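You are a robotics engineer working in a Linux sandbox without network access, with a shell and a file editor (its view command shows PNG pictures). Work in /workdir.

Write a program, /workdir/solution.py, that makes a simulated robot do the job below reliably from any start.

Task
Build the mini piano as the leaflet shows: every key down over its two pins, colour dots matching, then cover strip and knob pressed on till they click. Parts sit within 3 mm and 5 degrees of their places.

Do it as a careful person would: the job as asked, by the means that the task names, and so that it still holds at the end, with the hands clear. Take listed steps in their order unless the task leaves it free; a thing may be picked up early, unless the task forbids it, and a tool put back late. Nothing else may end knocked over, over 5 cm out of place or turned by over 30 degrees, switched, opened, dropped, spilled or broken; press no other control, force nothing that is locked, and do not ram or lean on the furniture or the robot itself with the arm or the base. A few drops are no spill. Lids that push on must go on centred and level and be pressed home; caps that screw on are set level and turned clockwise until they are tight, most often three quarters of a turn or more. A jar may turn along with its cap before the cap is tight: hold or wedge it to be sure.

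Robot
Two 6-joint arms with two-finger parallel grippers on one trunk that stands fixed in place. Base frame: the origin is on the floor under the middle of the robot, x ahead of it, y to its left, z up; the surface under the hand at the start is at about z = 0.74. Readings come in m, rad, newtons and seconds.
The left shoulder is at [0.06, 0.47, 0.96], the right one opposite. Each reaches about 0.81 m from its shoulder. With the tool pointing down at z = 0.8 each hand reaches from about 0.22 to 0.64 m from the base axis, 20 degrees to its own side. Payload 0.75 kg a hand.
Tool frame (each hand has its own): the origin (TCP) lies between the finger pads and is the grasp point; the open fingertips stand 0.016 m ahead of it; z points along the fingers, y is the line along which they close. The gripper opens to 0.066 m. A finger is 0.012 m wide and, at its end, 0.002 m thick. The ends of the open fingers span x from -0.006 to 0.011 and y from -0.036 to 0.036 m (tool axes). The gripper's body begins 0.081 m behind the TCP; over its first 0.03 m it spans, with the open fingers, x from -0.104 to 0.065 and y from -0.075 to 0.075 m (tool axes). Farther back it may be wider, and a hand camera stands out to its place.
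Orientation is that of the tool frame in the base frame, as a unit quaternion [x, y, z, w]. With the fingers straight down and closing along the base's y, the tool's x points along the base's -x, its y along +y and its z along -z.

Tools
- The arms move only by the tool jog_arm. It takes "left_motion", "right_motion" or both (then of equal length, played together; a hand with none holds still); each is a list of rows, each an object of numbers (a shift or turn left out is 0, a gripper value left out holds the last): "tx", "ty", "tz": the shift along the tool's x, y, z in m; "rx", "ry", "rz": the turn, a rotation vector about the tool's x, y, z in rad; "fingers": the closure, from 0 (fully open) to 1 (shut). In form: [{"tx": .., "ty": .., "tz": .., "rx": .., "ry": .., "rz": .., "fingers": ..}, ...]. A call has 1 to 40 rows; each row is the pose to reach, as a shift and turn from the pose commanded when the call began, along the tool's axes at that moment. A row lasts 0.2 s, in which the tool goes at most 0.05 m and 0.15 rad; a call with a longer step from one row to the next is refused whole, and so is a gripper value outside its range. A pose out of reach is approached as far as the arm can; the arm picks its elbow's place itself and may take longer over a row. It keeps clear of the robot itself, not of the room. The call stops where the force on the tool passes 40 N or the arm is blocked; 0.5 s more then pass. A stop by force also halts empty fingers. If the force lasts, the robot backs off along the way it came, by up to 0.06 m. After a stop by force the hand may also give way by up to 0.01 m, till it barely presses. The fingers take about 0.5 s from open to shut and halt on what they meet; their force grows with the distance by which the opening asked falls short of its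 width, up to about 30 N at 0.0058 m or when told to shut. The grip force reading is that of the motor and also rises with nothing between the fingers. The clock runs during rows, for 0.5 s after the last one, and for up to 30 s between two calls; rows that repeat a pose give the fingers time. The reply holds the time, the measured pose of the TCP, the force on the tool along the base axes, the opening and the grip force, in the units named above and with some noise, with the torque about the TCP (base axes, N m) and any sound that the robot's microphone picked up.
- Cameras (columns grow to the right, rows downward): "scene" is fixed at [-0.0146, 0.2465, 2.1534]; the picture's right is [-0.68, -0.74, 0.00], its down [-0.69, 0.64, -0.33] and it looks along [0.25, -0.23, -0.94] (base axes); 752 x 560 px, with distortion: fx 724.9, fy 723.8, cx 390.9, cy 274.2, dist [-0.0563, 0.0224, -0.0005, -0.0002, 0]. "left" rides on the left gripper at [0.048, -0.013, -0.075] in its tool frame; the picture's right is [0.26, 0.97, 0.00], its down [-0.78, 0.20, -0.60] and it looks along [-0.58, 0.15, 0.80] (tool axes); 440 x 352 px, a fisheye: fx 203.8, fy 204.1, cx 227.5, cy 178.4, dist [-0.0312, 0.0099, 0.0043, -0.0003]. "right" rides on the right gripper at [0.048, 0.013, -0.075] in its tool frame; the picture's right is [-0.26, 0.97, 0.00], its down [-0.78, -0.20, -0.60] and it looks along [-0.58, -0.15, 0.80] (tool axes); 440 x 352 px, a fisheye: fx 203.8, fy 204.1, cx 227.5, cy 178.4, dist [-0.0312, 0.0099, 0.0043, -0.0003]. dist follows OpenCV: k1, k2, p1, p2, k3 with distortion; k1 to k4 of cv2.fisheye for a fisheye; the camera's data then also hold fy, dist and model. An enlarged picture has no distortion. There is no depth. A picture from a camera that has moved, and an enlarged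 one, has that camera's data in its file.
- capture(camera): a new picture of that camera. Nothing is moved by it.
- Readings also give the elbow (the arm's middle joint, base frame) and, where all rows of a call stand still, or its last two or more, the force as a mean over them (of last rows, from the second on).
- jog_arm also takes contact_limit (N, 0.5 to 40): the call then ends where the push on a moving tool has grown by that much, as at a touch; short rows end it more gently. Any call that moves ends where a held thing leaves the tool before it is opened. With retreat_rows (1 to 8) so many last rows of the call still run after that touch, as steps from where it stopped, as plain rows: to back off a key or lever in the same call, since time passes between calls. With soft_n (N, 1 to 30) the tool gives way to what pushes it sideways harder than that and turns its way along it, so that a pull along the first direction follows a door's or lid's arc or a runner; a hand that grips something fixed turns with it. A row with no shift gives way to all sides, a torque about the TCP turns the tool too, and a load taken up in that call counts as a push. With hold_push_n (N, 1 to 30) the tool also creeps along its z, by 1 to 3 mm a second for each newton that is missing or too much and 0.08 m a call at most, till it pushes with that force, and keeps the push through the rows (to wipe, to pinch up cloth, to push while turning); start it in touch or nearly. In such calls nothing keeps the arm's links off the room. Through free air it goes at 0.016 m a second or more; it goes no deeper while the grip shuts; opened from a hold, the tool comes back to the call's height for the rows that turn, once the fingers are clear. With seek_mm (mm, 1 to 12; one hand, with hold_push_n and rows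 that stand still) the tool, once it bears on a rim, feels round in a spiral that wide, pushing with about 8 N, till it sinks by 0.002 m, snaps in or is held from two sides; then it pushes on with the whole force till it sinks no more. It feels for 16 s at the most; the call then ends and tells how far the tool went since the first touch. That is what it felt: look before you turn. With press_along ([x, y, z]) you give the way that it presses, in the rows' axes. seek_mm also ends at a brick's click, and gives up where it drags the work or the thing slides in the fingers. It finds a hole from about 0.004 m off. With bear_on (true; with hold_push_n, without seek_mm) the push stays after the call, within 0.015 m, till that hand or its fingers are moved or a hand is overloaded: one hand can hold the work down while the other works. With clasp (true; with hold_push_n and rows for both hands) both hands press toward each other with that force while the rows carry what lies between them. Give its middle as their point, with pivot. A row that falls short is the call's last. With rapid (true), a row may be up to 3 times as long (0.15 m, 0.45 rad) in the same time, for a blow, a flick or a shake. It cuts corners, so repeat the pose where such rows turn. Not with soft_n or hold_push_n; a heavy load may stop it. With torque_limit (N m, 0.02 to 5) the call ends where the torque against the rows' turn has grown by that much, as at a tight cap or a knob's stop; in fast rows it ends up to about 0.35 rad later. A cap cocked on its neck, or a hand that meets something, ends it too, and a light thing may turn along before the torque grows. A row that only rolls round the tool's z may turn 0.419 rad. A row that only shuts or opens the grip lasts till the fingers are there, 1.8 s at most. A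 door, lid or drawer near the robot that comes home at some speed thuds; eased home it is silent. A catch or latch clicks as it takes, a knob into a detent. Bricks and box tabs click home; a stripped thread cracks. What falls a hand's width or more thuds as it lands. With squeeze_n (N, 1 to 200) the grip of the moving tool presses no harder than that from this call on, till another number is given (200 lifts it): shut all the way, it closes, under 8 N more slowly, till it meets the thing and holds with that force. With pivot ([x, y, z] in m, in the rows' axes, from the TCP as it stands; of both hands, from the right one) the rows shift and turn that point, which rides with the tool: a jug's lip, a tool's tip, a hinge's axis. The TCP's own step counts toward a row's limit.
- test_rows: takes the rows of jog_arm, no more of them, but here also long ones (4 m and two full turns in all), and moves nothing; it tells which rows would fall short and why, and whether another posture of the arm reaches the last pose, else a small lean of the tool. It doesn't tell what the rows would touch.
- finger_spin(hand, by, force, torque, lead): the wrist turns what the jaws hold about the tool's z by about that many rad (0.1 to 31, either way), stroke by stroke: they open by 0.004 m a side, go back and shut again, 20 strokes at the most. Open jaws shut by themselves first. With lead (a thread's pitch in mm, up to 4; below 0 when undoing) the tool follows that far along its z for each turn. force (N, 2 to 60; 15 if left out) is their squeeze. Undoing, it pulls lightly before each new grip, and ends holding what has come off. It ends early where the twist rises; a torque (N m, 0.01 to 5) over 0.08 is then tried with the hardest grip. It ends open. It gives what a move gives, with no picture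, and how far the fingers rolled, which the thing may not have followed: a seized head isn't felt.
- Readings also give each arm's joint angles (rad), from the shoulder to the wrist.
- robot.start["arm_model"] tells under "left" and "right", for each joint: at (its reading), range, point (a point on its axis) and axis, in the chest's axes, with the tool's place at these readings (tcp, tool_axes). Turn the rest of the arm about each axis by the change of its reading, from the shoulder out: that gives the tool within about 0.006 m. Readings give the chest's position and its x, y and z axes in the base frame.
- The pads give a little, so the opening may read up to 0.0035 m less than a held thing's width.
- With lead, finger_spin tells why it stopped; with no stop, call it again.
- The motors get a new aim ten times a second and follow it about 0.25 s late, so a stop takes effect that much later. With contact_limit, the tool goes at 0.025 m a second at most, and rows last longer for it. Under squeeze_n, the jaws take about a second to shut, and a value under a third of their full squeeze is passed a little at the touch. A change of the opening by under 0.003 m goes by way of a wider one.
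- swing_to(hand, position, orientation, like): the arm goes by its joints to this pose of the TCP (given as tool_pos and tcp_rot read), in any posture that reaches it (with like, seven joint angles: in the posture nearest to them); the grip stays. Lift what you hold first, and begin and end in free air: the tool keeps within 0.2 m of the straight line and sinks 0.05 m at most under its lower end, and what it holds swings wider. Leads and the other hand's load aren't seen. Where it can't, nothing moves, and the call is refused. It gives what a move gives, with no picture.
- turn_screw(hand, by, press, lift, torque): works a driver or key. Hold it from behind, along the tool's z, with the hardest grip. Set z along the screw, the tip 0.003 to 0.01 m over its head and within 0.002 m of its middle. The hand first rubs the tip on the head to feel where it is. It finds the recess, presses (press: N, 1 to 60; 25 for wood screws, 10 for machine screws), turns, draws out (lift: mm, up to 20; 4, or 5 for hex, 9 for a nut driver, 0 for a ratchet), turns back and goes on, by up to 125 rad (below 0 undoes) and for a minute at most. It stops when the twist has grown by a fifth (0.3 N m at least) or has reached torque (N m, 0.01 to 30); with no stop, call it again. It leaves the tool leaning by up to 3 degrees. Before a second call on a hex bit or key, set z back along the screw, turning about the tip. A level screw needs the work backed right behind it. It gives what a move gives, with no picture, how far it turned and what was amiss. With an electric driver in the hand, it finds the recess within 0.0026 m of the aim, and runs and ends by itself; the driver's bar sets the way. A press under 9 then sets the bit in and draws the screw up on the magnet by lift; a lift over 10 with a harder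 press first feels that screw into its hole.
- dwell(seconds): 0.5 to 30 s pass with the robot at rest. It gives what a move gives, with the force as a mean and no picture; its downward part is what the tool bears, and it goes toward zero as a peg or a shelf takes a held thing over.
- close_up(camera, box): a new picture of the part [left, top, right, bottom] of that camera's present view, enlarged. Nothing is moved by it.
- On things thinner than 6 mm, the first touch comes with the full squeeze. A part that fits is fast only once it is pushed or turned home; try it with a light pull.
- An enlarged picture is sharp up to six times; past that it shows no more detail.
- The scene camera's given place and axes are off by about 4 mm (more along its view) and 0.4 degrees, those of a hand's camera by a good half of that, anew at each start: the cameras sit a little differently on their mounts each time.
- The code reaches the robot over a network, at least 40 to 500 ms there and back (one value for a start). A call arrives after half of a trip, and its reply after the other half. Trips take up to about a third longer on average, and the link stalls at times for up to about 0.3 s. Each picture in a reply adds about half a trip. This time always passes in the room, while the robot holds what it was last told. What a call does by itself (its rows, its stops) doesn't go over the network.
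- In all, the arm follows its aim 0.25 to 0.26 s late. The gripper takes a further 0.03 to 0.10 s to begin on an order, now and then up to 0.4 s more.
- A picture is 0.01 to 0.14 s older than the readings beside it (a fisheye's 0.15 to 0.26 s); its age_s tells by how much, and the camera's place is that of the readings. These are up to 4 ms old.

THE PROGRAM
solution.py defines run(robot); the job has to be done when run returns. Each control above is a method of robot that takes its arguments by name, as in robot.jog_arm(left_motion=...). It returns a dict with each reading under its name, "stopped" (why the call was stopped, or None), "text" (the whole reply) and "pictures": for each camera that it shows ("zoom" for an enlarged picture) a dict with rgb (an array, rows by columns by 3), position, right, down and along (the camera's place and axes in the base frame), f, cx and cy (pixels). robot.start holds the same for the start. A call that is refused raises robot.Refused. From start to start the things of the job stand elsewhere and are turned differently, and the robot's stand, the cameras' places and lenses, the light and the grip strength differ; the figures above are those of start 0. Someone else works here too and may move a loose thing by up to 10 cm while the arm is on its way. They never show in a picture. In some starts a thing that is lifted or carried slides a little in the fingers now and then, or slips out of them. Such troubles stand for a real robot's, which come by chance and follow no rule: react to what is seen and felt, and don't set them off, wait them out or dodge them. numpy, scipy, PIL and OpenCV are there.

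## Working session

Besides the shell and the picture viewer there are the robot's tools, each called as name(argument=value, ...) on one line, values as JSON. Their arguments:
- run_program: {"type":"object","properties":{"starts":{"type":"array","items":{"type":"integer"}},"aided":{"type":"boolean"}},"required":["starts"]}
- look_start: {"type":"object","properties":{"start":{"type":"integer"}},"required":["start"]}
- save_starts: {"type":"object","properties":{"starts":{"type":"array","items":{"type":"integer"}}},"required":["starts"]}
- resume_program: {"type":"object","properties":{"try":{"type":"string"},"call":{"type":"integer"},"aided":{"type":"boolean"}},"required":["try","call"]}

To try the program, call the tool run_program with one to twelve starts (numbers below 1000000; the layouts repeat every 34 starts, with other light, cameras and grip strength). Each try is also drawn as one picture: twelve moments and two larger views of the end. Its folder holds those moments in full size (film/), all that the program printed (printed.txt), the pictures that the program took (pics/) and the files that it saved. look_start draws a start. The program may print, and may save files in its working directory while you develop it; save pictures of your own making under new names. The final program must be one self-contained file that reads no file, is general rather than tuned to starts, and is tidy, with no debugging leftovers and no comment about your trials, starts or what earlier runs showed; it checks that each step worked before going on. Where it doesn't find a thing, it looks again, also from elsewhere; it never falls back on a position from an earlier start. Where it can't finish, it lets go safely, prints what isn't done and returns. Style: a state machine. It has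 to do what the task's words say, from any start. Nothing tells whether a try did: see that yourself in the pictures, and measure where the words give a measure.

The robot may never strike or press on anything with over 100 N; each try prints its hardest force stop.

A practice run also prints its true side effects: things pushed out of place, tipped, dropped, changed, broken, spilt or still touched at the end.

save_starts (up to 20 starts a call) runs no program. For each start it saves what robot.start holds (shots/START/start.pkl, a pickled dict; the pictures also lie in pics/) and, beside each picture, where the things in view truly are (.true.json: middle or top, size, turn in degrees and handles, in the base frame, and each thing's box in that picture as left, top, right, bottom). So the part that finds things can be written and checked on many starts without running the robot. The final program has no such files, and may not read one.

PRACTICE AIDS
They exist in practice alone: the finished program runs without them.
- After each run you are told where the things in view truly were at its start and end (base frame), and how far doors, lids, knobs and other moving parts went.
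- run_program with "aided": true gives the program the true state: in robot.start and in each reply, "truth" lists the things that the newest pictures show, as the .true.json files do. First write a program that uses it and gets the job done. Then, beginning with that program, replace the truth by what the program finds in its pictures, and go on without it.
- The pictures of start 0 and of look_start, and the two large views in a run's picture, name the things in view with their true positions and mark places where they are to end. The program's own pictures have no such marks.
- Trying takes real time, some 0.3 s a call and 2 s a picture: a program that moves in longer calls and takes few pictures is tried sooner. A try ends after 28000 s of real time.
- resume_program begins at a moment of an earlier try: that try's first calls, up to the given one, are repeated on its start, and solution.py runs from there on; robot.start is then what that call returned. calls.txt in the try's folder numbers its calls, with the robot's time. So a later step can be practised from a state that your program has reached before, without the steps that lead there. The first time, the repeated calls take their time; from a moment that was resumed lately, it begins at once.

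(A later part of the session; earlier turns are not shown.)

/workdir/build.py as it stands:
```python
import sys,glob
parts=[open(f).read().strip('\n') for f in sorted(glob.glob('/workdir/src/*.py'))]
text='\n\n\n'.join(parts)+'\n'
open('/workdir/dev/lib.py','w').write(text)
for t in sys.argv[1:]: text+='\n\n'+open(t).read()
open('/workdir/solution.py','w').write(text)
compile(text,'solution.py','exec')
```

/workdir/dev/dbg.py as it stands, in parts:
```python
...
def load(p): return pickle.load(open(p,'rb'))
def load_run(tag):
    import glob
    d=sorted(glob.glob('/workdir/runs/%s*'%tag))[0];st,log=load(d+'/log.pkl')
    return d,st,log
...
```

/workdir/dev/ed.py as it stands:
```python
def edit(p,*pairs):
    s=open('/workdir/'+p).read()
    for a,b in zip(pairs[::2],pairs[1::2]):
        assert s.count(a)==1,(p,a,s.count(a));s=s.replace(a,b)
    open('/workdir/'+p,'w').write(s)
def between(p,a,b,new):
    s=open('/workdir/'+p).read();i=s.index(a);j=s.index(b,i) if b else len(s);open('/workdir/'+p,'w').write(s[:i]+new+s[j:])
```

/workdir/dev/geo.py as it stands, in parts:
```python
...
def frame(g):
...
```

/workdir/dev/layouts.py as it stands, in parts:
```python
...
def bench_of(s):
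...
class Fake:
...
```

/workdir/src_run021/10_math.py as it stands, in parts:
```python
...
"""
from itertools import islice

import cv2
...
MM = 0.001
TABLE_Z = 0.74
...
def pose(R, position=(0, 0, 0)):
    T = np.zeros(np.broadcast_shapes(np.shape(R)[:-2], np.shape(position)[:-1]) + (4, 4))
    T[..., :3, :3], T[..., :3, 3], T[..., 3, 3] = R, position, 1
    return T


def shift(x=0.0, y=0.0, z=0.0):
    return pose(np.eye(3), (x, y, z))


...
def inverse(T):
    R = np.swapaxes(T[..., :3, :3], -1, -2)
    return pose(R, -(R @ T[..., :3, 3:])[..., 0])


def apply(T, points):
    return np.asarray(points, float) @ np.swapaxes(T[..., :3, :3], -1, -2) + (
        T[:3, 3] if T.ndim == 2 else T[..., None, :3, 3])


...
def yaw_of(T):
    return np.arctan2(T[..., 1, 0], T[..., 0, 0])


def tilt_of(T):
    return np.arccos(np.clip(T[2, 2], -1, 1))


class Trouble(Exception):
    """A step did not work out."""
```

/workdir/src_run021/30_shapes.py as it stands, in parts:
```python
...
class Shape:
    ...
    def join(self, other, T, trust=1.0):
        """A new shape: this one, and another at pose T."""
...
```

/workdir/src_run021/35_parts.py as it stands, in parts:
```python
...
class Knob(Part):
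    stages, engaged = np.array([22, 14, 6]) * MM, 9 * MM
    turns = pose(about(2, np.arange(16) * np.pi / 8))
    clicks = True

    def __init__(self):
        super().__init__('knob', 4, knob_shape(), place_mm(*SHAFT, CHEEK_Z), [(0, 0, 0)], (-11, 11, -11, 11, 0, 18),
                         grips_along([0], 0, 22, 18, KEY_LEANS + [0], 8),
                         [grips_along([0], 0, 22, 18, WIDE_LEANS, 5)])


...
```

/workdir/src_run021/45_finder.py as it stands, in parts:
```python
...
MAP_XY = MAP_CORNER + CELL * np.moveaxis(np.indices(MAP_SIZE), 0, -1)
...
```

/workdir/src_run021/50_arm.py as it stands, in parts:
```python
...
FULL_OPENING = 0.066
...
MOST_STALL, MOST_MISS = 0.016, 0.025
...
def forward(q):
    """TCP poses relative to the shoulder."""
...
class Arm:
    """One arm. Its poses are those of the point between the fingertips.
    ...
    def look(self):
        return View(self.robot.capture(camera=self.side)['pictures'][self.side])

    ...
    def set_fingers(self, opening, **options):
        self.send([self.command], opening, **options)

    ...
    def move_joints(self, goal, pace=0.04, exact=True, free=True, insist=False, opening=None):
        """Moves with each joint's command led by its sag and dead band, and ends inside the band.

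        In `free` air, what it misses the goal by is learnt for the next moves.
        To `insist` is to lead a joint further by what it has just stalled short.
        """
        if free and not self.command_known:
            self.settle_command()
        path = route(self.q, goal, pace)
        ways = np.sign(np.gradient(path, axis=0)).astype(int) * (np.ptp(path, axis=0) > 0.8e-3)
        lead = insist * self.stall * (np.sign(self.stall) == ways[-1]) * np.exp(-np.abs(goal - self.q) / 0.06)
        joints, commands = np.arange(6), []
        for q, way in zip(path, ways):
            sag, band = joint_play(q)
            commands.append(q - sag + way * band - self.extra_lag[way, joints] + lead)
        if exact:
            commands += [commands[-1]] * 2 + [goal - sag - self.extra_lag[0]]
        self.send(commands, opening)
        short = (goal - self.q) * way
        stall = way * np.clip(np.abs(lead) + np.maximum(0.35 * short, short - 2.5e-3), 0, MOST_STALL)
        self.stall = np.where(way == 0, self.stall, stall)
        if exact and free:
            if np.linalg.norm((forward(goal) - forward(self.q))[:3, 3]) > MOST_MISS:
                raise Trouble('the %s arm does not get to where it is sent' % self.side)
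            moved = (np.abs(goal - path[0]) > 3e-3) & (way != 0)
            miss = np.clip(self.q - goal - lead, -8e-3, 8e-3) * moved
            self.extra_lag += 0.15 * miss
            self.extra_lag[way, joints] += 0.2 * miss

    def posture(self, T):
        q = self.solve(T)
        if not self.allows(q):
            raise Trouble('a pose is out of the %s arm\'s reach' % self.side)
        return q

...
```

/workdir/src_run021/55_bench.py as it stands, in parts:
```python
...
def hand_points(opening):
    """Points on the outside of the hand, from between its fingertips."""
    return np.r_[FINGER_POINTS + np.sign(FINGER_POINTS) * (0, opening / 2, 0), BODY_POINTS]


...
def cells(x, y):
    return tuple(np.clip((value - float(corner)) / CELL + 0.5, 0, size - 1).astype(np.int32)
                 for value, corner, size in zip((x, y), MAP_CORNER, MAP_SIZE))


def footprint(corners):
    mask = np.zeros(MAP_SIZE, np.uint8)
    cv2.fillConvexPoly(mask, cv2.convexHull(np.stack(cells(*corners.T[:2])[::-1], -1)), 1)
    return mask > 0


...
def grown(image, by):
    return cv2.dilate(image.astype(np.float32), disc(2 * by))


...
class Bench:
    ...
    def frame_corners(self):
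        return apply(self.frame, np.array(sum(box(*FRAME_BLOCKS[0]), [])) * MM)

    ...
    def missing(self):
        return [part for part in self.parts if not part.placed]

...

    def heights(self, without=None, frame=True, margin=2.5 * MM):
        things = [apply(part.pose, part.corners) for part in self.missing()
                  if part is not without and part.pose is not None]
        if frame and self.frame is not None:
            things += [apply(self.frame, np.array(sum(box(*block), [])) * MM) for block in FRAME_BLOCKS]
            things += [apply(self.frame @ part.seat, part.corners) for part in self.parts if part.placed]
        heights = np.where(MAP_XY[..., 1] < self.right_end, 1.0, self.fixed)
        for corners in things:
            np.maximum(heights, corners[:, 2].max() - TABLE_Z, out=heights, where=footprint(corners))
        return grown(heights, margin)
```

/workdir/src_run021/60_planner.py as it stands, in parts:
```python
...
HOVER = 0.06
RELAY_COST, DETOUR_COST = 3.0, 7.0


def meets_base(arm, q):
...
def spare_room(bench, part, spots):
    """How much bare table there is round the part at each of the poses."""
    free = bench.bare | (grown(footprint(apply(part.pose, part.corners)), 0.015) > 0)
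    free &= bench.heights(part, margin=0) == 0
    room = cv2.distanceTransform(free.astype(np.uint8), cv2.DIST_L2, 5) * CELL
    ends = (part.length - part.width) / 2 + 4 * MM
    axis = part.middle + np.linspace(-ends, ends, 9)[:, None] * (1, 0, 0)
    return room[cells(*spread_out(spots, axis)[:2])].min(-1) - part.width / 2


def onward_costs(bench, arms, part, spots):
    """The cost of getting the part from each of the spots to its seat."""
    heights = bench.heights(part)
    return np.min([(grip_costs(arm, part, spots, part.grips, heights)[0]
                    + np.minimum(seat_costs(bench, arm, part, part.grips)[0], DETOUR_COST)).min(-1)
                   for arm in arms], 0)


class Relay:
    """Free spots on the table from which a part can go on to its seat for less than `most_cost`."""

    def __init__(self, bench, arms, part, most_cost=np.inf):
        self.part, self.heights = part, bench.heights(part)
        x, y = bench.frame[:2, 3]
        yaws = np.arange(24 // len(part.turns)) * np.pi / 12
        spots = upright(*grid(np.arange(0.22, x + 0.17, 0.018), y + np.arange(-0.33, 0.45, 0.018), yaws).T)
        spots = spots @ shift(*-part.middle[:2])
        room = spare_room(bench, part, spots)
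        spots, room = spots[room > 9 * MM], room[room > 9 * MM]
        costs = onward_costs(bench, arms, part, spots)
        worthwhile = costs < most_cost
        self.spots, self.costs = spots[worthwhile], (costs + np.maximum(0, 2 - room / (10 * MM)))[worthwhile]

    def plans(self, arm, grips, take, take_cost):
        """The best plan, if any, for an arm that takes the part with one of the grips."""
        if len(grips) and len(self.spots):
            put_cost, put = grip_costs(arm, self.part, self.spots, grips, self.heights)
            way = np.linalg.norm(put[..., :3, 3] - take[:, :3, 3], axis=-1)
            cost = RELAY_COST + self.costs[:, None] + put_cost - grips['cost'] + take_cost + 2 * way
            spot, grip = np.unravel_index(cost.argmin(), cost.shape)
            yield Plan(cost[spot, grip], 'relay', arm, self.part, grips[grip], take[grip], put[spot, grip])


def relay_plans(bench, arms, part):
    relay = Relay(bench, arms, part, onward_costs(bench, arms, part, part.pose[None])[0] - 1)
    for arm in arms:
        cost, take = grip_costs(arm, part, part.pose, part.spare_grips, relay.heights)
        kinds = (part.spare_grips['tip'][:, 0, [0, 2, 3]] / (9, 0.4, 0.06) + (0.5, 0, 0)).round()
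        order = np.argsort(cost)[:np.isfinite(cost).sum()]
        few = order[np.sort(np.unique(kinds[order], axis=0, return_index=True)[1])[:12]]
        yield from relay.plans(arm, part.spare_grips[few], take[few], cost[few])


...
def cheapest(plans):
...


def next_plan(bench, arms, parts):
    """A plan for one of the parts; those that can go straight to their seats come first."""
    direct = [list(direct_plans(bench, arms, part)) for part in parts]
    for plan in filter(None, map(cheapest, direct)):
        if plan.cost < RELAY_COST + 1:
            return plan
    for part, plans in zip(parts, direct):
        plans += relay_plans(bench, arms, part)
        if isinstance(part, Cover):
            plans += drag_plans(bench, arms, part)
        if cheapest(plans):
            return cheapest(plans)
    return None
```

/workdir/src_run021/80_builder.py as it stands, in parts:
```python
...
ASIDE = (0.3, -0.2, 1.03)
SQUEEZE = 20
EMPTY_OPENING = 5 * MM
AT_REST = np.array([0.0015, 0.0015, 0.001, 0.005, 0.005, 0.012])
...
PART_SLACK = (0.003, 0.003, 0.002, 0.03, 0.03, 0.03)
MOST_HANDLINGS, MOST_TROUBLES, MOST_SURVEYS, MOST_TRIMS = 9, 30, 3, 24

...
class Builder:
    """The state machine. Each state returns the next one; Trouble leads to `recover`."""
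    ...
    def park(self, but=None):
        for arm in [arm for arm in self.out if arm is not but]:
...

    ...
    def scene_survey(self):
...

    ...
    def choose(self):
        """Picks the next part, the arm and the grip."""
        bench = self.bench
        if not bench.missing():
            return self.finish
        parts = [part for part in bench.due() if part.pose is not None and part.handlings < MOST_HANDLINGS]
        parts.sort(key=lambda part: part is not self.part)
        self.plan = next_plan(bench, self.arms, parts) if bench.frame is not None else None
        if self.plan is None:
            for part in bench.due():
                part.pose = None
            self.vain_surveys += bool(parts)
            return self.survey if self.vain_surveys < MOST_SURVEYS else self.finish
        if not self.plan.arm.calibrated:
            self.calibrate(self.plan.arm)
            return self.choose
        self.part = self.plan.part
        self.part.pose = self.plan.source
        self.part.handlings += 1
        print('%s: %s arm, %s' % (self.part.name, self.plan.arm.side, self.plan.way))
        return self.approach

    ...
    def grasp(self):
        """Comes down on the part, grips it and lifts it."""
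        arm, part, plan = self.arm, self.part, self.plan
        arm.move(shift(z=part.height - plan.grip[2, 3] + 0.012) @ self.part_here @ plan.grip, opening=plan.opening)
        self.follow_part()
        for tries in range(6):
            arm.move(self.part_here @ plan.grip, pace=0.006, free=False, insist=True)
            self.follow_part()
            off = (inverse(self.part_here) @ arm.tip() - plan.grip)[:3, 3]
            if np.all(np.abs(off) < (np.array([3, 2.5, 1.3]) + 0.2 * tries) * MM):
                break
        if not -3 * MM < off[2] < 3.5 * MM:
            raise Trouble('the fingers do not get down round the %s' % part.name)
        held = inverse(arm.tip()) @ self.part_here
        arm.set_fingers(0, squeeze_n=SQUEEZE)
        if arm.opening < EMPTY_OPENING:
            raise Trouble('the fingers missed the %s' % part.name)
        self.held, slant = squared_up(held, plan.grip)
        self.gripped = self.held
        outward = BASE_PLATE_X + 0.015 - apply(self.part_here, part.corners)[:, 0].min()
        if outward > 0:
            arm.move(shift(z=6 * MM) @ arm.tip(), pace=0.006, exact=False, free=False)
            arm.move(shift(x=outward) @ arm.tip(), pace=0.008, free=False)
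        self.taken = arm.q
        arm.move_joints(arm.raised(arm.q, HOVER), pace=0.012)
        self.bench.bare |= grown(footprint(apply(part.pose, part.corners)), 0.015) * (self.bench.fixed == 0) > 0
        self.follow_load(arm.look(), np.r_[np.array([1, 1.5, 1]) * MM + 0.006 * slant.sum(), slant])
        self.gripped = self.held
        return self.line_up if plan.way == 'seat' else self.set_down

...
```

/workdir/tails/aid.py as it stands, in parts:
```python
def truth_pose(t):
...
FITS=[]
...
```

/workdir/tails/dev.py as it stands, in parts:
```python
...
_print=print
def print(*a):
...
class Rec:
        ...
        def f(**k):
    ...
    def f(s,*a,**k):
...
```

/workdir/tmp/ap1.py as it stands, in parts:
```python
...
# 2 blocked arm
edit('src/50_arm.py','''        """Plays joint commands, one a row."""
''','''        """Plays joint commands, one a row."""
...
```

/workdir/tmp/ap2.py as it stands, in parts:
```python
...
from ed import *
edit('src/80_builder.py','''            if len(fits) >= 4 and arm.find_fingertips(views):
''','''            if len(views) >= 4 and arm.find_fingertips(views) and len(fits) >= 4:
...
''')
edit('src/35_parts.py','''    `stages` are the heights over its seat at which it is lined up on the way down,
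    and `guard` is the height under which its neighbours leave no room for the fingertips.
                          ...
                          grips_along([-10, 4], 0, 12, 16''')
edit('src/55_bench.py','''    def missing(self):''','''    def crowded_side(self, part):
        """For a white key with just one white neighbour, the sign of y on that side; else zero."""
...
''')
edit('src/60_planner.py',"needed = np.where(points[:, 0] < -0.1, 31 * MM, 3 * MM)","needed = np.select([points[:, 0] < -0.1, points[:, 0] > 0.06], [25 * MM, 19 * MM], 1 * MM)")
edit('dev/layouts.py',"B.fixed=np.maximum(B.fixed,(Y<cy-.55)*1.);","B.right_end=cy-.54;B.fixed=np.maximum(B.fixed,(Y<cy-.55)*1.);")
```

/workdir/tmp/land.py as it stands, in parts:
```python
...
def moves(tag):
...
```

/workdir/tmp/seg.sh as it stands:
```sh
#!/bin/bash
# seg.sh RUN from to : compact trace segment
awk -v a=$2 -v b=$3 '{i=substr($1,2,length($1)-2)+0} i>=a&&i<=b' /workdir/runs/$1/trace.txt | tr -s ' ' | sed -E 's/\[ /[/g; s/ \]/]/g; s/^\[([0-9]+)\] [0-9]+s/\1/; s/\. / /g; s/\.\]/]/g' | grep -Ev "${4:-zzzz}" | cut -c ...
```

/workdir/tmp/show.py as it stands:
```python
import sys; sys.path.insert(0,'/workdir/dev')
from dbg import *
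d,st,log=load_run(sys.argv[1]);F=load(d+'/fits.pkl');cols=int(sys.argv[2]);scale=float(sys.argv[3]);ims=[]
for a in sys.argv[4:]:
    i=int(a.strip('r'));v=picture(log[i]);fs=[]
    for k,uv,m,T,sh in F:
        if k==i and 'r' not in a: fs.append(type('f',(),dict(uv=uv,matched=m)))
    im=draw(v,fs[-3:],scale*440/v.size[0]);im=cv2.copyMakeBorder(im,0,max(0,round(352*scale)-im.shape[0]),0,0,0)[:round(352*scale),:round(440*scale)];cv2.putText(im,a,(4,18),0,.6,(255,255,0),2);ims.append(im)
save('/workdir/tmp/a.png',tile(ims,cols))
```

```bash
cd /workdir && cat tmp/t5.py; python3 tmp/t5.py 021_start71 78 95;  python3 tmp/t5.py 021_start71 255 271; bash tmp/seg.sh 021_start71 110 140 | head -50; cat tmp/stat.py; python3 tmp/stat.py 021
```

```text
import sys,re; sys.path.insert(0,'/workdir/dev')
from dbg import *
d='/workdir/runs/'+sys.argv[1];M=load(d+'/moves.pkl');L=open(d+'/trace.txt').read()
for i,side,q0,g,q in M:
    if int(sys.argv[2])<=i<=int(sys.argv[3]):
        e=re.search(r'\[%d\] \S+ +ERR (.*)'%(i+1),L)
        print(i,'want',((g-q0)*1e3).round().astype(int),'miss',((q-g)*1e3).round().astype(int),'tipmiss',(forward(q)@TCP_TO_TIP-forward(g)@TCP_TO_TIP)[:3,3]*1e3,e and e[1])
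79 want [-463   33  189  489 -518 -412] miss [ -3 -12  27   1  -6 -10] tipmiss [-3.  -2.9 -1.2] None
81 want [  5  54   8  11 -69 -13] miss [ -1  12 -13  -5   8   2] tipmiss [ 0.4 -1.2 -3.6] None
83 want [  1  34  18  17 -53 -30] miss [  1   0  17   2 -12   2] tipmiss [-2.6 -0.6 -5. ] None
85 want [ -2  -2 -16  -2  13  -2] miss [ 2 -7 -2 -3  0  2] tipmiss [1.2 1.4 4.7] None
87 want [-1  7  2  4  1 -6] miss [ -1  -2 -16  -3  11   6] tipmiss [2.7 0.6 5.8] None
89 want [  0   3  11   1 -10  -1] miss [ 0  2 12 -1 -2 -4] tipmiss [-3.3 -1.7 -5.3] None
91 want [ 0 -6 -3  2 -3  1] miss [  0   1 -13  -2   1   4] tipmiss [3.3 1.  3.7] None
93 want [-1  0 12  2 -1 -7] miss [ 1  0 13  4 -6 -5] tipmiss [-2.6 -0.2 -3.7] None
255 want [ -813  1398 -1279   195  -780  2788] miss [-4 -7 15  4 -7 -5] tipmiss [-3.  -1.1 -0.3] None
257 want [  0  74  -3  29 -68 -38] miss [  0   7 -12   6   7  -7] tipmiss [ 1.4  0.4 -0.7] None
259 want [  2  26  12   1 -40   0] miss [ 0 -9  0  1  0 -9] tipmiss [ 1.2 -1.3  6.5] None
261 want [ 1  6  7 -3 -5 12] miss [  1  -9   3   3 -11 -19] tipmiss [ 2.3 -1.7  6.9] None
263 want [ 0 10 -5 -5 12 22] miss [ 0 -5 -7  1 -2 -6] tipmiss [ 2.5 -2.3  7.1] None
265 want [ 0  8  3 -1  4  7] miss [  0 -12   4   1  -9 -14] tipmiss [ 1.8 -2.   7.8] None
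267 want [-1 14 -9 -3 12 16] miss [  1 -12   4   0  -7  -4] tipmiss [ 1.7 -1.5  7.4] None
269 want [-1 12 -4  2  7  1] miss [ 1 -5 -8 -2  4 -2] tipmiss [ 2.1 -1.5  6.1] None
110 sight 0.84/136 [0.4 -0.5 0.6 0.1 0.1 2.5] tip [-1.4 2.6 -3.6]
112 sight 0.87/136 [-0.5 -0.8 0.5 0.4 -0.2 -2.4] tip [0.1 0.8 -3.2]
114 sight 0.93/136 [-0.3 0.5 -0.1 0.4 0.6 0] tip [0.2 1.5 -3.2]
116 sight 0.89/137 [-0.1 -0.1 -0.2 -0.2 0.7 0.1] tip [-0.6 1.2 -2.8]
119 load 0.90/79 [0.9 -0.1 0.2 -0.2 -0.1 -0.9] at [-46.4 0 8.2] w 11.6
119 -> line_up
121 load 0.78/79 [-0 0 -0.1 -0.1 0.1 -0.2] at [-46.4 -0 8.3] w 11.6
121 frame 0.86/341 [3.6 1.1 2 4.5 -8.7 1.3]
121 ERR [-3.3 -1.1 58.1 -3.3 -1 58.7]
121 -> lower
123 load 0.81/79 [-0 -0 0 0.1 0 0.8] at [-46.4 0.1 8.3] w 11.6
123 frame 0.90/203 [-0.8 0 -0.3 1.3 1.2 1.1]
123 ERR [-0.6 0.9 27.3 -0.6 1.2 27.8]
125 load 0.78/79 [0 0 -0 0 0.1 -0] at [-46.4 0.1 8.3] w 11.6
125 frame 0.88/203 [0.2 -0 -0 -0.6 0.5 -0.1]
125 ERR [-0.8 0.9 27.3 -0.8 1.2 27.8]
127 load 0.80/79 [-0 -0 0 0.1 0.1 0.4] at [-46.4 0.1 8.3] w 11.6
127 frame 0.87/202 [0.3 -0.8 -0.4 0.1 0.9 -2.8]
127 ERR [-0.4 -0.2 27.3 -0.4 -0.1 27.9]
129 rival 26:22 0.56:0.47 [5.8 0.2 1.8 0.1 20.9 1.4]
129 load 0.47/79 [-0 0.1 0 -0.1 -0.5 -2] at [-46.3 -0.1 8.3] w 11.6
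129 frame 0.89/157 [-0.7 -0.4 -0.9 -1.8 1.8 0.9]
129 ERR [0.5 0.6 13.8 0.5 0.7 14.5]
131 load 0.23/78 [0.1 -0.1 0 0 0.3 1] at [-46.4 0 8.2] w 11.6
131 ## Trouble in lower: the black key is not to be seen in the fingers
132 -> set_down
135 rival 52:3 0.87:0.27 [1.4 -0.3 11.5 -0.4 -235.7 -0.6]
135 ## The black key has slid in the fingers.
135 load 0.87/98 [1.4 -0.2 11.5 -0.4 -235.8 -1.2] at [-47.3 0.2 8] w 11.6
140 -> check_spot
# per-handling summary: name way arm | grasp tries, final offset | lower steps, final ERR | seat check
import sys,re,glob,numpy as np
np.set_printoptions(precision=1,suppress=True,linewidth=200)
vec=lambda s:np.array(re.findall(r'-?\d+\.\d*',s),float)
H=[]
for d in sorted(sum([glob.glob('/workdir/runs/%s*'%t) for t in sys.argv[1:]],[])):
    state=None;h=None
    for l in open(d+'/trace.txt'):
        m=re.match(r'\[(\d+)\] \S+ +(\S+)(.*)',l)
        if not m: continue
        i,w,r=int(m[1]),m[2],m[3]
        if w=='##' and ' arm, ' in r: h=dict(run=d.split('/')[-1],i=i,name=r.split()[0].strip(':'),way=r.split()[-1],tips=[],err=[],load=[],slid=0,rival=None,trouble=None,cal=None,sight=[],frame=[]);H.append(h)
        if w=='->': state=r.split()[0]
        if not h: continue
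        if w=='->' and state=='approach': h['x']=r.split(' x ')[1].split()[0];h['lean']=vec(r.split(' z ')[1].split(']')[0])[0];h['arm']=None
        if w=='##' and 'slid' in r: h.setdefault('slidin',[]).append(state[:2])
        if w=='sight': h['sight'].append(float(r.split('/')[0]))
        if w=='frame': h['frame'].append(float(r.split('/')[0]))
        if w=='cal' and state=='approach': h['cal']=vec(r.split('[')[1].split(']')[0])
        if w=='sight' and state=='grasp': h['tips'].append(vec(r.split('tip')[1]))
        if w=='ERR' and state=='lower' and 'None' not in r: h['err'].append(vec(r).reshape(-1,3))
        if w=='load': h['load'].append(float(r.split('/')[0]))
        if w=='##' and 'slid' in r: h['slid']+=1
        if w=='##' and 'Trouble' in r: h['trouble']=r
        if w=='rival' and state=='check_seat': h['rival']=r
if __name__=='__main__':
  for kind in ('black','white','cover','knob'):
    K=[h for h in H if (h['name'] if h['name'] in('black','cover','knob') else 'white')==kind]
    G=[h for h in K if len(h['tips'])>1];L=[h for h in K if h['err']]
    if not G: continue
    print(kind,len(K),'grasp tries',np.bincount([len(h['tips'])-1 for h in G])[1:],'final sd',np.std([h['tips'][-1] for h in G],0),'max',np.abs([h['tips'][-1] for h in G]).max(0),'first',np.mean([h['tips'][1] for h in G],0),np.std([h['tips'][1] for h in G],0))
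    print('   lower steps',sorted(len(h['err']) for h in L),'slid',sum(h['slid'] for h in K))
    print('   share pct5/50: sight',np.percentile(sum([h['sight'] for h in K],[]),[2,10,50]).round(2).tolist(),'load',np.percentile(sum([h['load'] for h in K],[]),[2,10,50]).round(2).tolist(),'frame',np.percentile(sum([h['frame'] for h in K],[]),[2,10,50]).round(2).tolist(),'cal max',np.abs([h['cal'] for h in K if h['cal'] is not None]).max(0))
    print('   seat rivals',[h['rival'].split('[')[0].split()[0]+'@%.0f'%vec(h['rival'].split('[')[1])[2] for h in K if h['rival']])
black 61 grasp tries [41 11  4  1  0  3] final sd [1.  0.9 1.3] max [3.2 2.5 6.4] first [0.2 0.1 0.2] [1.  1.1 1.6]
   lower steps [3, 3, 3, 3, 3, 3, 3, 3, 3, 3, 3, 4, 4, 4, 4, 4, 4, 4, 4, 4, 4, 4, 4, 4, 5, 5, 5, 5, 5, 6, 6, 6, 6, 6, 6, 6, 7, 7, 7, 7, 8] slid 9
   share pct5/50: sight [0.62, 0.68, 0.79] load [0.55, 0.64, 0.75] frame [0.72, 0.76, 0.84] cal max [ 8.6  5.7  5.2  1.2  0.6 22.4]
   seat rivals ['11:10@2', '5:5@-3', '5:2@-3', '5:2@-4', '15:15@1', '6:2@-1', '33:48@4', '4:1@0', '9:3@4', '5:2@-3', '4:5@-6', '5:2@-3', '5:2@-4', '5:2@-3', '5:2@-4', '9:9@2']
white 80 grasp tries [60 10  6  2  2] final sd [0.9 0.9 0.8] max [2.6 2.3 1.8] first [-0.2 -0.1 -0.4] [1.1 0.9 1.5]
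   lower steps [2, 3, 3, 3, 3, 3, 3, 3, 3, 4, 4, 4, 4, 4, 4, 4, 4, 4, 4, 4, 4, 4, 4, 4, 4, 4, 4, 4, 4, 4, 5, 5, 5, 5, 5, 5, 5, 5, 5, 5, 5, 5, 5, 5, 6, 6, 6, 6, 6, 6, 6, 6, 7, 7, 7, 8, 10, 17] slid 6
   share pct5/50: sight [0.73, 0.77, 0.92] load [0.65, 0.71, 0.84] frame [0.66, 0.72, 0.81] cal max [6.2 4.6 4.4 3.1 2.9 7.6]
   seat rivals ['5:8@14']
cover 8 grasp tries [4 4] final sd [0.5 0.5 0.6] max [1.  1.2 1.4] first [-0.1  0.1 -0.8] [1.  0.4 1.2]
   lower steps [4, 4, 5, 5, 5, 10, 10] slid 0
   share pct5/50: sight [0.98, 0.98, 1.0] load [0.93, 0.94, 0.97] frame [0.73, 0.75, 0.82] cal max [4.6 3.1 4.1 0.6 1.9 4.2]
   seat rivals []
knob 9 grasp tries [5 4] final sd [0.7 0.7 0.6] max [1.6 1.5 1.1] first [ 0.3 -0.1  0.3] [0.8 1.1 1.6]
   lower steps [3, 3, 4, 4, 5, 5, 5, 9, 14] slid 4
   share pct5/50: sight [0.84, 0.88, 0.94] load [0.62, 0.77, 1.0] frame [0.73, 0.76, 0.83] cal max [2.  2.9 5.  0.4 0.2 0.4]
   seat rivals []
```

```bash
cd /workdir && cat > tmp/x.py <<'E'
import sys,time; sys.path.insert(0,'/workdir/dev')
from layouts import *
d,st,log=load_run('021_start71');R=Fake(st);a=Arm(R,'left');B=bench_of(3)
F=[f for f in load(d+'/fits.pkl') if f[0]==270][0]
key=min(B.parts[:5],key=lambda p:np.linalg.norm(p.pose[:2,3]-(.652,-.04)));print(key.pose[:2,3],yaw_of(key.pose))
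tip=key.pose@inverse(F[3])@inverse(a.mount);print(tip[:3,3]*1e3,tip[:3,0],tip[:3,2])
P=hand_points(.024);X=apply(tip,P);H=B.heights(key,margin=0)
for p in B.parts[:5]: print(p.pose[:2,3]*1e3)
r=X[:,2]-TABLE_Z-H[cells(*X.T[:2])]
for i in np.argsort(X[:,2])[:60]:
    if abs(P[i,0])>.04: print(P[i]*1e3,X[i]*1e3,'%.0f'%(r[i]*1e3),apply(inverse(B.frame),X[i])*1e3)
for i in (259,261,263,265,267,269): print(log[i][2]['left_wrist_force'],log[i][2]['left_moment'])
E
python3 tmp/x.py; python3 tmp/show.py 021_start71 2 2 258 270
```

```text
[ 0.6 -0. ] -0.5759586531581288
[591.7  -3.4 764.9] [ 0.7 -0.4  0.6] [ 0.5 -0.3 -0.8]
[278.4 134.4]
[606.2 114.3]
[647.4 -38.1]
[ 622.9 -130.3]
[ 347.  -218.4]
[-109.  -30. -105.] [481.  103.4 776.5] 21 [-38.5 200.4  36.5]
[-109.  -10. -105.] [470.2  86.6 776.6] 37 [-49.3 183.6  36.6]
[-109.   10. -105.] [459.4  69.8 776.7] 37 [-60.1 166.8  36.7]
[-109.   30. -105.] [448.6  53.  776.8] 37 [-70.9 150.   36.8]
[-117.  -30. -121.] [467.3 112.3 783.8] 28 [-52.2 209.3  43.8]
[-117.  -10. -121.] [456.5  95.5 783.9] 28 [-63.  192.5  43.9]
[-117.   10. -121.] [445.7  78.7 784. ] 44 [-73.8 175.7  44. ]
[-117.   30. -121.] [434.9  61.8 784.1] 44 [-84.6 158.8  44.1]
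[ -92.  -30. -103.] [493.1  95.7 785.8] 46 [-26.4 192.7  45.8]
[ -92.  -10. -103.] [482.3  78.9 785.9] 46 [-37.2 175.9  45.9]
[ -92.   10. -103.] [471.5  62.1 786. ] 46 [-48.  159.1  46. ]
[ -92.   30. -103.] [460.7  45.2 786.1] 0 [-58.8 142.2  46.1]
[-124.  -30. -137.] [454.2 120.8 791.7] 52 [-65.3 217.8  51.7]
[-124.  -10. -137.] [443.4 103.9 791.8] 36 [-76.1 200.9  51.8]
[-7.5, 8.3, 0.4] [-0.24, -0.14, 0.04]
[-1.2, 2.2, 2.0] [-0.3, 0.11, 0.15]
[1.9, -1.6, -0.7] [-0.21, -0.2, 0.03]
[16.6, -16.2, -0.3] [0.01, 0.26, 0.19]
[16.3, -16.6, 1.0] [0.22, 0.51, 0.07]
[15.0, -14.6, 0.4] [0.14, 0.36, 0.1]
```

```bash
cd /workdir && cat > tmp/ap3.py <<'E'
import sys; sys.path.insert(0,'/workdir/dev')
from ed import *
edit('src/10_math.py','from itertools import islice\n','from copy import copy\nfrom itertools import islice\n')
edit('src/55_bench.py','''    def heights(self, without=None''','''    def bare_without(self, part):
        """The bare table once a part, and its shadow, are gone."""
        return self.bare | (grown(footprint(apply(part.pose, part.corners)), 0.015) > 0) & (self.fixed == 0)

    def without(self, part):
        bench = copy(self)
        bench.parts, bench.bare = [other for other in self.parts if other is not part], self.bare_without(part)
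        return bench

    def heights(self, without=None''')
edit('src/60_planner.py','''    free = bench.bare | (grown(footprint(apply(part.pose, part.corners)), 0.015) > 0)
    free &= bench.heights(part, margin=0) == 0
''','''    free = bench.bare_without(part) & (bench.heights(part, margin=0) == 0)
''','''    """Free spots on the table from which a part can go on to its seat for less than `most_cost`."""

    def __init__(self, bench, arms, part, most_cost=np.inf):''','''    """Free spots on the table, off points to `avoid`, from which a part can go on for less than `most_cost`."""

    def __init__(self, bench, arms, part, most_cost=np.inf, avoid=()):''',
'''        spots = spots @ shift(*-part.middle[:2])
''','''        for point in avoid:
            spots = spots[np.linalg.norm(spots[:, :2, 3] - point[:2], axis=1) > 0.16]
        spots = spots @ shift(*-part.middle[:2])
''','''def relay_plans(bench, arms, part):
    relay = Relay(bench, arms, part, onward_costs(bench, arms, part, part.pose[None])[0] - 1)
    for arm in arms:
''','''def relay_plans(arms, relay):
    part = relay.part
    for arm in arms:
''','''        plans += relay_plans(bench, arms, part)
''','''        plans += relay_plans(arms, Relay(bench, arms, part, onward_costs(bench, arms, part, part.pose[None])[0] - 1))
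''')
open('/workdir/src/60_planner.py','a').write('''

def clearing_plans(bench, arms, parts):
    """Plans that take another loose part out of the way, where that opens a way for one of the parts."""
    for other in bench.missing():
        if other.pose is not None and other.handlings < MOST_HANDLINGS:
            freed = next_plan(bench.without(other), arms, [part for part in parts if part is not other])
            if freed is not None:
                avoid = [apply(T, freed.part.middle) for T in (freed.source, freed.goal)]
                yield from relay_plans(arms, Relay(bench, arms, other, avoid=avoid))
''')
edit('src/60_planner.py','RELAY_COST, DETOUR_COST = 3.0, 7.0\n','RELAY_COST, DETOUR_COST = 3.0, 7.0\nMOST_HANDLINGS = 9\n')
edit('src/80_builder.py','MOST_HANDLINGS, MOST_TROUBLES, MOST_SURVEYS, MOST_TRIMS = 9, 30, 3, 24','MOST_TROUBLES, MOST_SURVEYS, MOST_TRIMS = 30, 3, 24',
'''        self.plan = next_plan(bench, self.arms, parts) if bench.frame is not None else None
''','''        self.plan = None
        if parts and bench.frame is not None:
            self.plan = next_plan(bench, self.arms, parts) or cheapest(clearing_plans(bench, self.arms, parts))
''','''        self.bench.bare |= grown(footprint(apply(part.pose, part.corners)), 0.015) * (self.bench.fixed == 0) > 0
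''','''        self.bench.bare = self.bench.bare_without(part)
''','arm.set_fingers(0, squeeze_n=SQUEEZE)','arm.set_fingers(0, squeeze_n=FIRM_SQUEEZE if part.clicks else SQUEEZE)','SQUEEZE = 20\n','SQUEEZE, FIRM_SQUEEZE = 20, 30\n')
edit('src/35_parts.py','np.array([22, 14, 6]) * MM, 9 * MM','np.array([22, 14, 7]) * MM, 9.5 * MM')
between('src/50_arm.py','        if exact and free:\n','    def posture','''        wanted, missed = ((forward(a) - forward(b))[:3, 3] for a, b in ((goal, path[0]), (self.q, goal)))
        if exact and free and np.linalg.norm(missed) > MOST_MISS:
            raise Trouble('the %s arm does not get to where it is sent' % self.side)
        if exact and (free or wanted @ missed > 0):
            miss = (self.q - goal - lead) * (np.abs(goal - path[0]) > 3e-3) * np.abs(way)
            self.extra_lag += 0.15 * np.clip(miss, -8e-3, 8e-3)
            self.extra_lag[way, joints] += 0.2 * np.clip(miss, -8e-3, 8e-3) + 0.4 * way * np.clip(way * miss - 5e-3, 0, 0.012)

''')
edit('src/50_arm.py','''        In `free` air, what it misses the goal by is learnt for the next moves.''','''        In `free` air, or past the goal, what it misses the goal by is learnt for the next moves.''')
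E
python3 tmp/ap3.py && python3 build.py tails/dev.py && cat > tmp/plan5.py <<'E'
# planner with perturbed poses / arm errors / realistic bare map.  plan5.py seed starts...
import sys,time; sys.path.insert(0,'/workdir/dev')
from layouts import *
seed=int(sys.argv[1])
for s in map(int,sys.argv[2:]):
    rng=np.random.default_rng(seed*100+s)
    B=bench_of(s);R=Fake(load('shots/%d/start.pkl'%s));arms=[Arm(R,'right'),Arm(R,'left')];out=[];t0=time.time();n=0
    for a in arms: a.errors=rng.normal(size=9)*np.sqrt(np.diag(a.doubt))*.8
    cx,cy=B.frame[:2,3]-(.0565,-.015);X,Y=np.moveaxis(MAP_XY,-1,0)
    G=shift(*rng.normal(size=2)*.005);B.frame=G@B.frame
    for p in B.parts:
        if p.pose is None: p.placed=True
        else: p.pose=G@shift(*rng.normal(size=2)*.0015)@p.pose
    B.bare=(B.fixed==0)&(Y<cy+.42)&(X>cx-.21)&~(grown(footprint(B.frame_corners()),.01)>0)
    for p in B.missing(): B.bare&=~(grown(footprint(apply(p.pose,p.corners)),.007)>0)
    while B.missing():
        due=[p for p in B.due() if p.handlings<5];due.sort(key=lambda p:-p.handlings)
        P=next_plan(B,arms,due) if due else None;c=''
        if P is None and due: P=cheapest(clearing_plans(B,arms,due));c='CLEAR-'
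        if P is None: out.append('STUCK '+B.due()[0].name);B.due()[0].placed=True;continue
        p=P.part;p.handlings+=1;g=P.grip[:3,1];n+=1;B.bare=B.bare_without(p)
        if c or P.cost>5.5 or p.handlings>2: out.append(c+'%s%s:%s%.0f%s'%(P.arm.side[0].upper(),P.way[0],p.name[:3],P.cost,'/%.1f,%.1f'%(abs(g[2]),abs(g[0])) if abs(g[1])<.999 and P.way!='drag' else ''))
        if P.way=='seat': p.placed=True
        else: p.pose=shift(*rng.normal(size=2)*.002)@P.goal
    print(seed,s,n,'%.0fs'%(time.time()-t0),' '.join(out),flush=True)
E
export OMP_NUM_THREADS=1; (timeout 570 python3 tmp/plan5.py 1 $(seq 0 33) > tmp/p1.txt 2>&1) & (timeout 570 python3 tmp/plan5.py 2 $(seq 0 33) > tmp/p2.txt 2>&1); wait; cat tmp/p1.txt tmp/p2.txt | awk 'NF>4'
```

```text
1 0 20 11s Rd:cov6
1 3 21 8s Lr:bla6 Lr:bla6
1 5 19 6s Lr:bla6
1 6 21 8s Lr:yel8/0.4,0.0
1 7 20 6s Rr:bla9/0.4,0.2 Lr:yel6
1 8 23 20s Rr:bla6/0.3,0.0 Rr:bla6/0.1,0.0 Rr:bla6/0.4,0.0 CLEAR-Rr:cov4
1 9 22 9s Lr:bla7/0.3,0.0
1 12 21 7s Lr:bla6/0.3,0.0 Rr:bla7/0.4,0.0
1 13 21 9s Lr:bla6
1 15 21 7s Lr:bla8/0.4,0.0
1 17 21 7s Lr:bla13/0.4,0.0 Lr:bla6 Rs:bla0 Lr:yel7/0.3,0.0
1 18 21 8s Lr:yel7/0.1,0.0
1 19 23 24s CLEAR-Rr:cov3 Lr:yel12/0.1,0.0 CLEAR-Rr:cov3 Rs:yel0 Rr:pur6/0.1,0.0 Rs:cov0
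1 20 20 6s Lr:bla6
1 21 21 7s Lr:bla6/0.3,0.0
1 22 21 10s Lr:gre3 Rs:gre0 Rd:cov6
1 23 22 8s Lr:bla6 Lr:pur7/0.3,0.0
1 25 21 7s Lr:bla7/0.3,0.0 Rr:bla6/0.4,0.0
1 26 20 6s Lr:yel10/0.4,0.0
1 27 23 11s Lr:gre3 Rs:gre0
1 30 23 9s Lr:bla6/0.1,0.0 Lr:bla6
1 31 20 7s Rs:yel0
2 1 22 9s Rr:bla6/0.3,0.0 Lr:bla6 Rr:bla6/0.1,0.0
2 3 22 8s Lr:bla7/0.1,0.0
2 4 22 9s Rr:bla6/0.4,0.0
2 5 19 6s Lr:bla6/0.1,0.0
2 6 21 8s Lr:yel7/0.4,0.0
2 7 21 7s Lr:bla7 Rr:bla9/0.4,0.2 Lr:yel6
2 8 22 7s Lr:bla6 Rr:bla7/0.3,0.0 Lr:bla6 Rr:bla6/0.4,0.0
2 9 23 11s Lr:bla7/0.4,0.0
2 12 21 9s Lr:bla7/0.3,0.0 Rr:bla7/0.4,0.0
2 15 21 7s Lr:bla7/0.4,0.0 Lr:yel6
2 17 22 8s Lr:bla10/0.4,0.2 Lr:yel8/0.4,0.0
2 18 21 9s Lr:yel6
2 19 21 16s CLEAR-Rr:cov4 Lr:yel7/0.1,0.0 Lr:pur7/0.3,0.0
2 20 20 6s Lr:bla6
2 21 21 7s Lr:bla6/0.1,0.0
2 22 19 8s Rd:cov6
2 23 22 8s Lr:bla6 Lr:pur7/0.3,0.0
2 24 22 10s Rd:cov7
2 25 21 7s Lr:bla7/0.4,0.0 Rr:bla6/0.3,0.0
2 26 22 8s Lr:yel9/0.4,0.0
2 29 22 11s Lr:bla6 Lr:bla6 CLEAR-Rr:cov4
2 30 23 8s Lr:bla6/0.1,0.0 Lr:bla6
```

```bash
cd /workdir
cat > tails/drop.py <<'E'
_grasp=Builder.grasp
def grasp(s):
    _grasp(s);a=s.arm;p=s.part;T=a.tip()@s.held
    a.set_fingers(a.opening+.004);s.robot.dwell(seconds=.5);s.held=None;a.set_fingers(FULL_OPENING);a.look()
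    _print('drop',p.name,np.round(p.pose[:2,3],2).tolist(),'tilt %.2f'%tilt_of(T))
    b=s.bench;b.fixed=np.maximum(b.fixed,.027*grown(footprint(apply(p.pose,p.corners)),.008));b.parts.remove(p);s.part=None
    return s.choose
Builder.grasp=grasp
_mp=make_parts
def make_parts():
    P=_mp()
    for p in P: p.step=0 if isinstance(p,(BlackKey,Knob)) else 1
    return P
_ch=Builder.choose
def choose(s):
    if s.bench.missing()[0].step and not any(p.step==0 for p in s.bench.missing()):
        s.park();s.scene_survey();return None
    s.bench.parts.sort(key=lambda p:p.step)
    return _ch(s)
Builder.choose=choose
E
python3 build.py tails/dev.py tails/drop.py; export OMP_NUM_THREADS=1; (nohup sh -c 'for k in 3 4 5 6 7 8 9 10; do python3 tmp/plan5.py $k 17 7 26 6 19 15 25 12 3 9 24 0; done' > tmp/p3.txt 2>&1 &) ; echo ok
```

```text
ok
```

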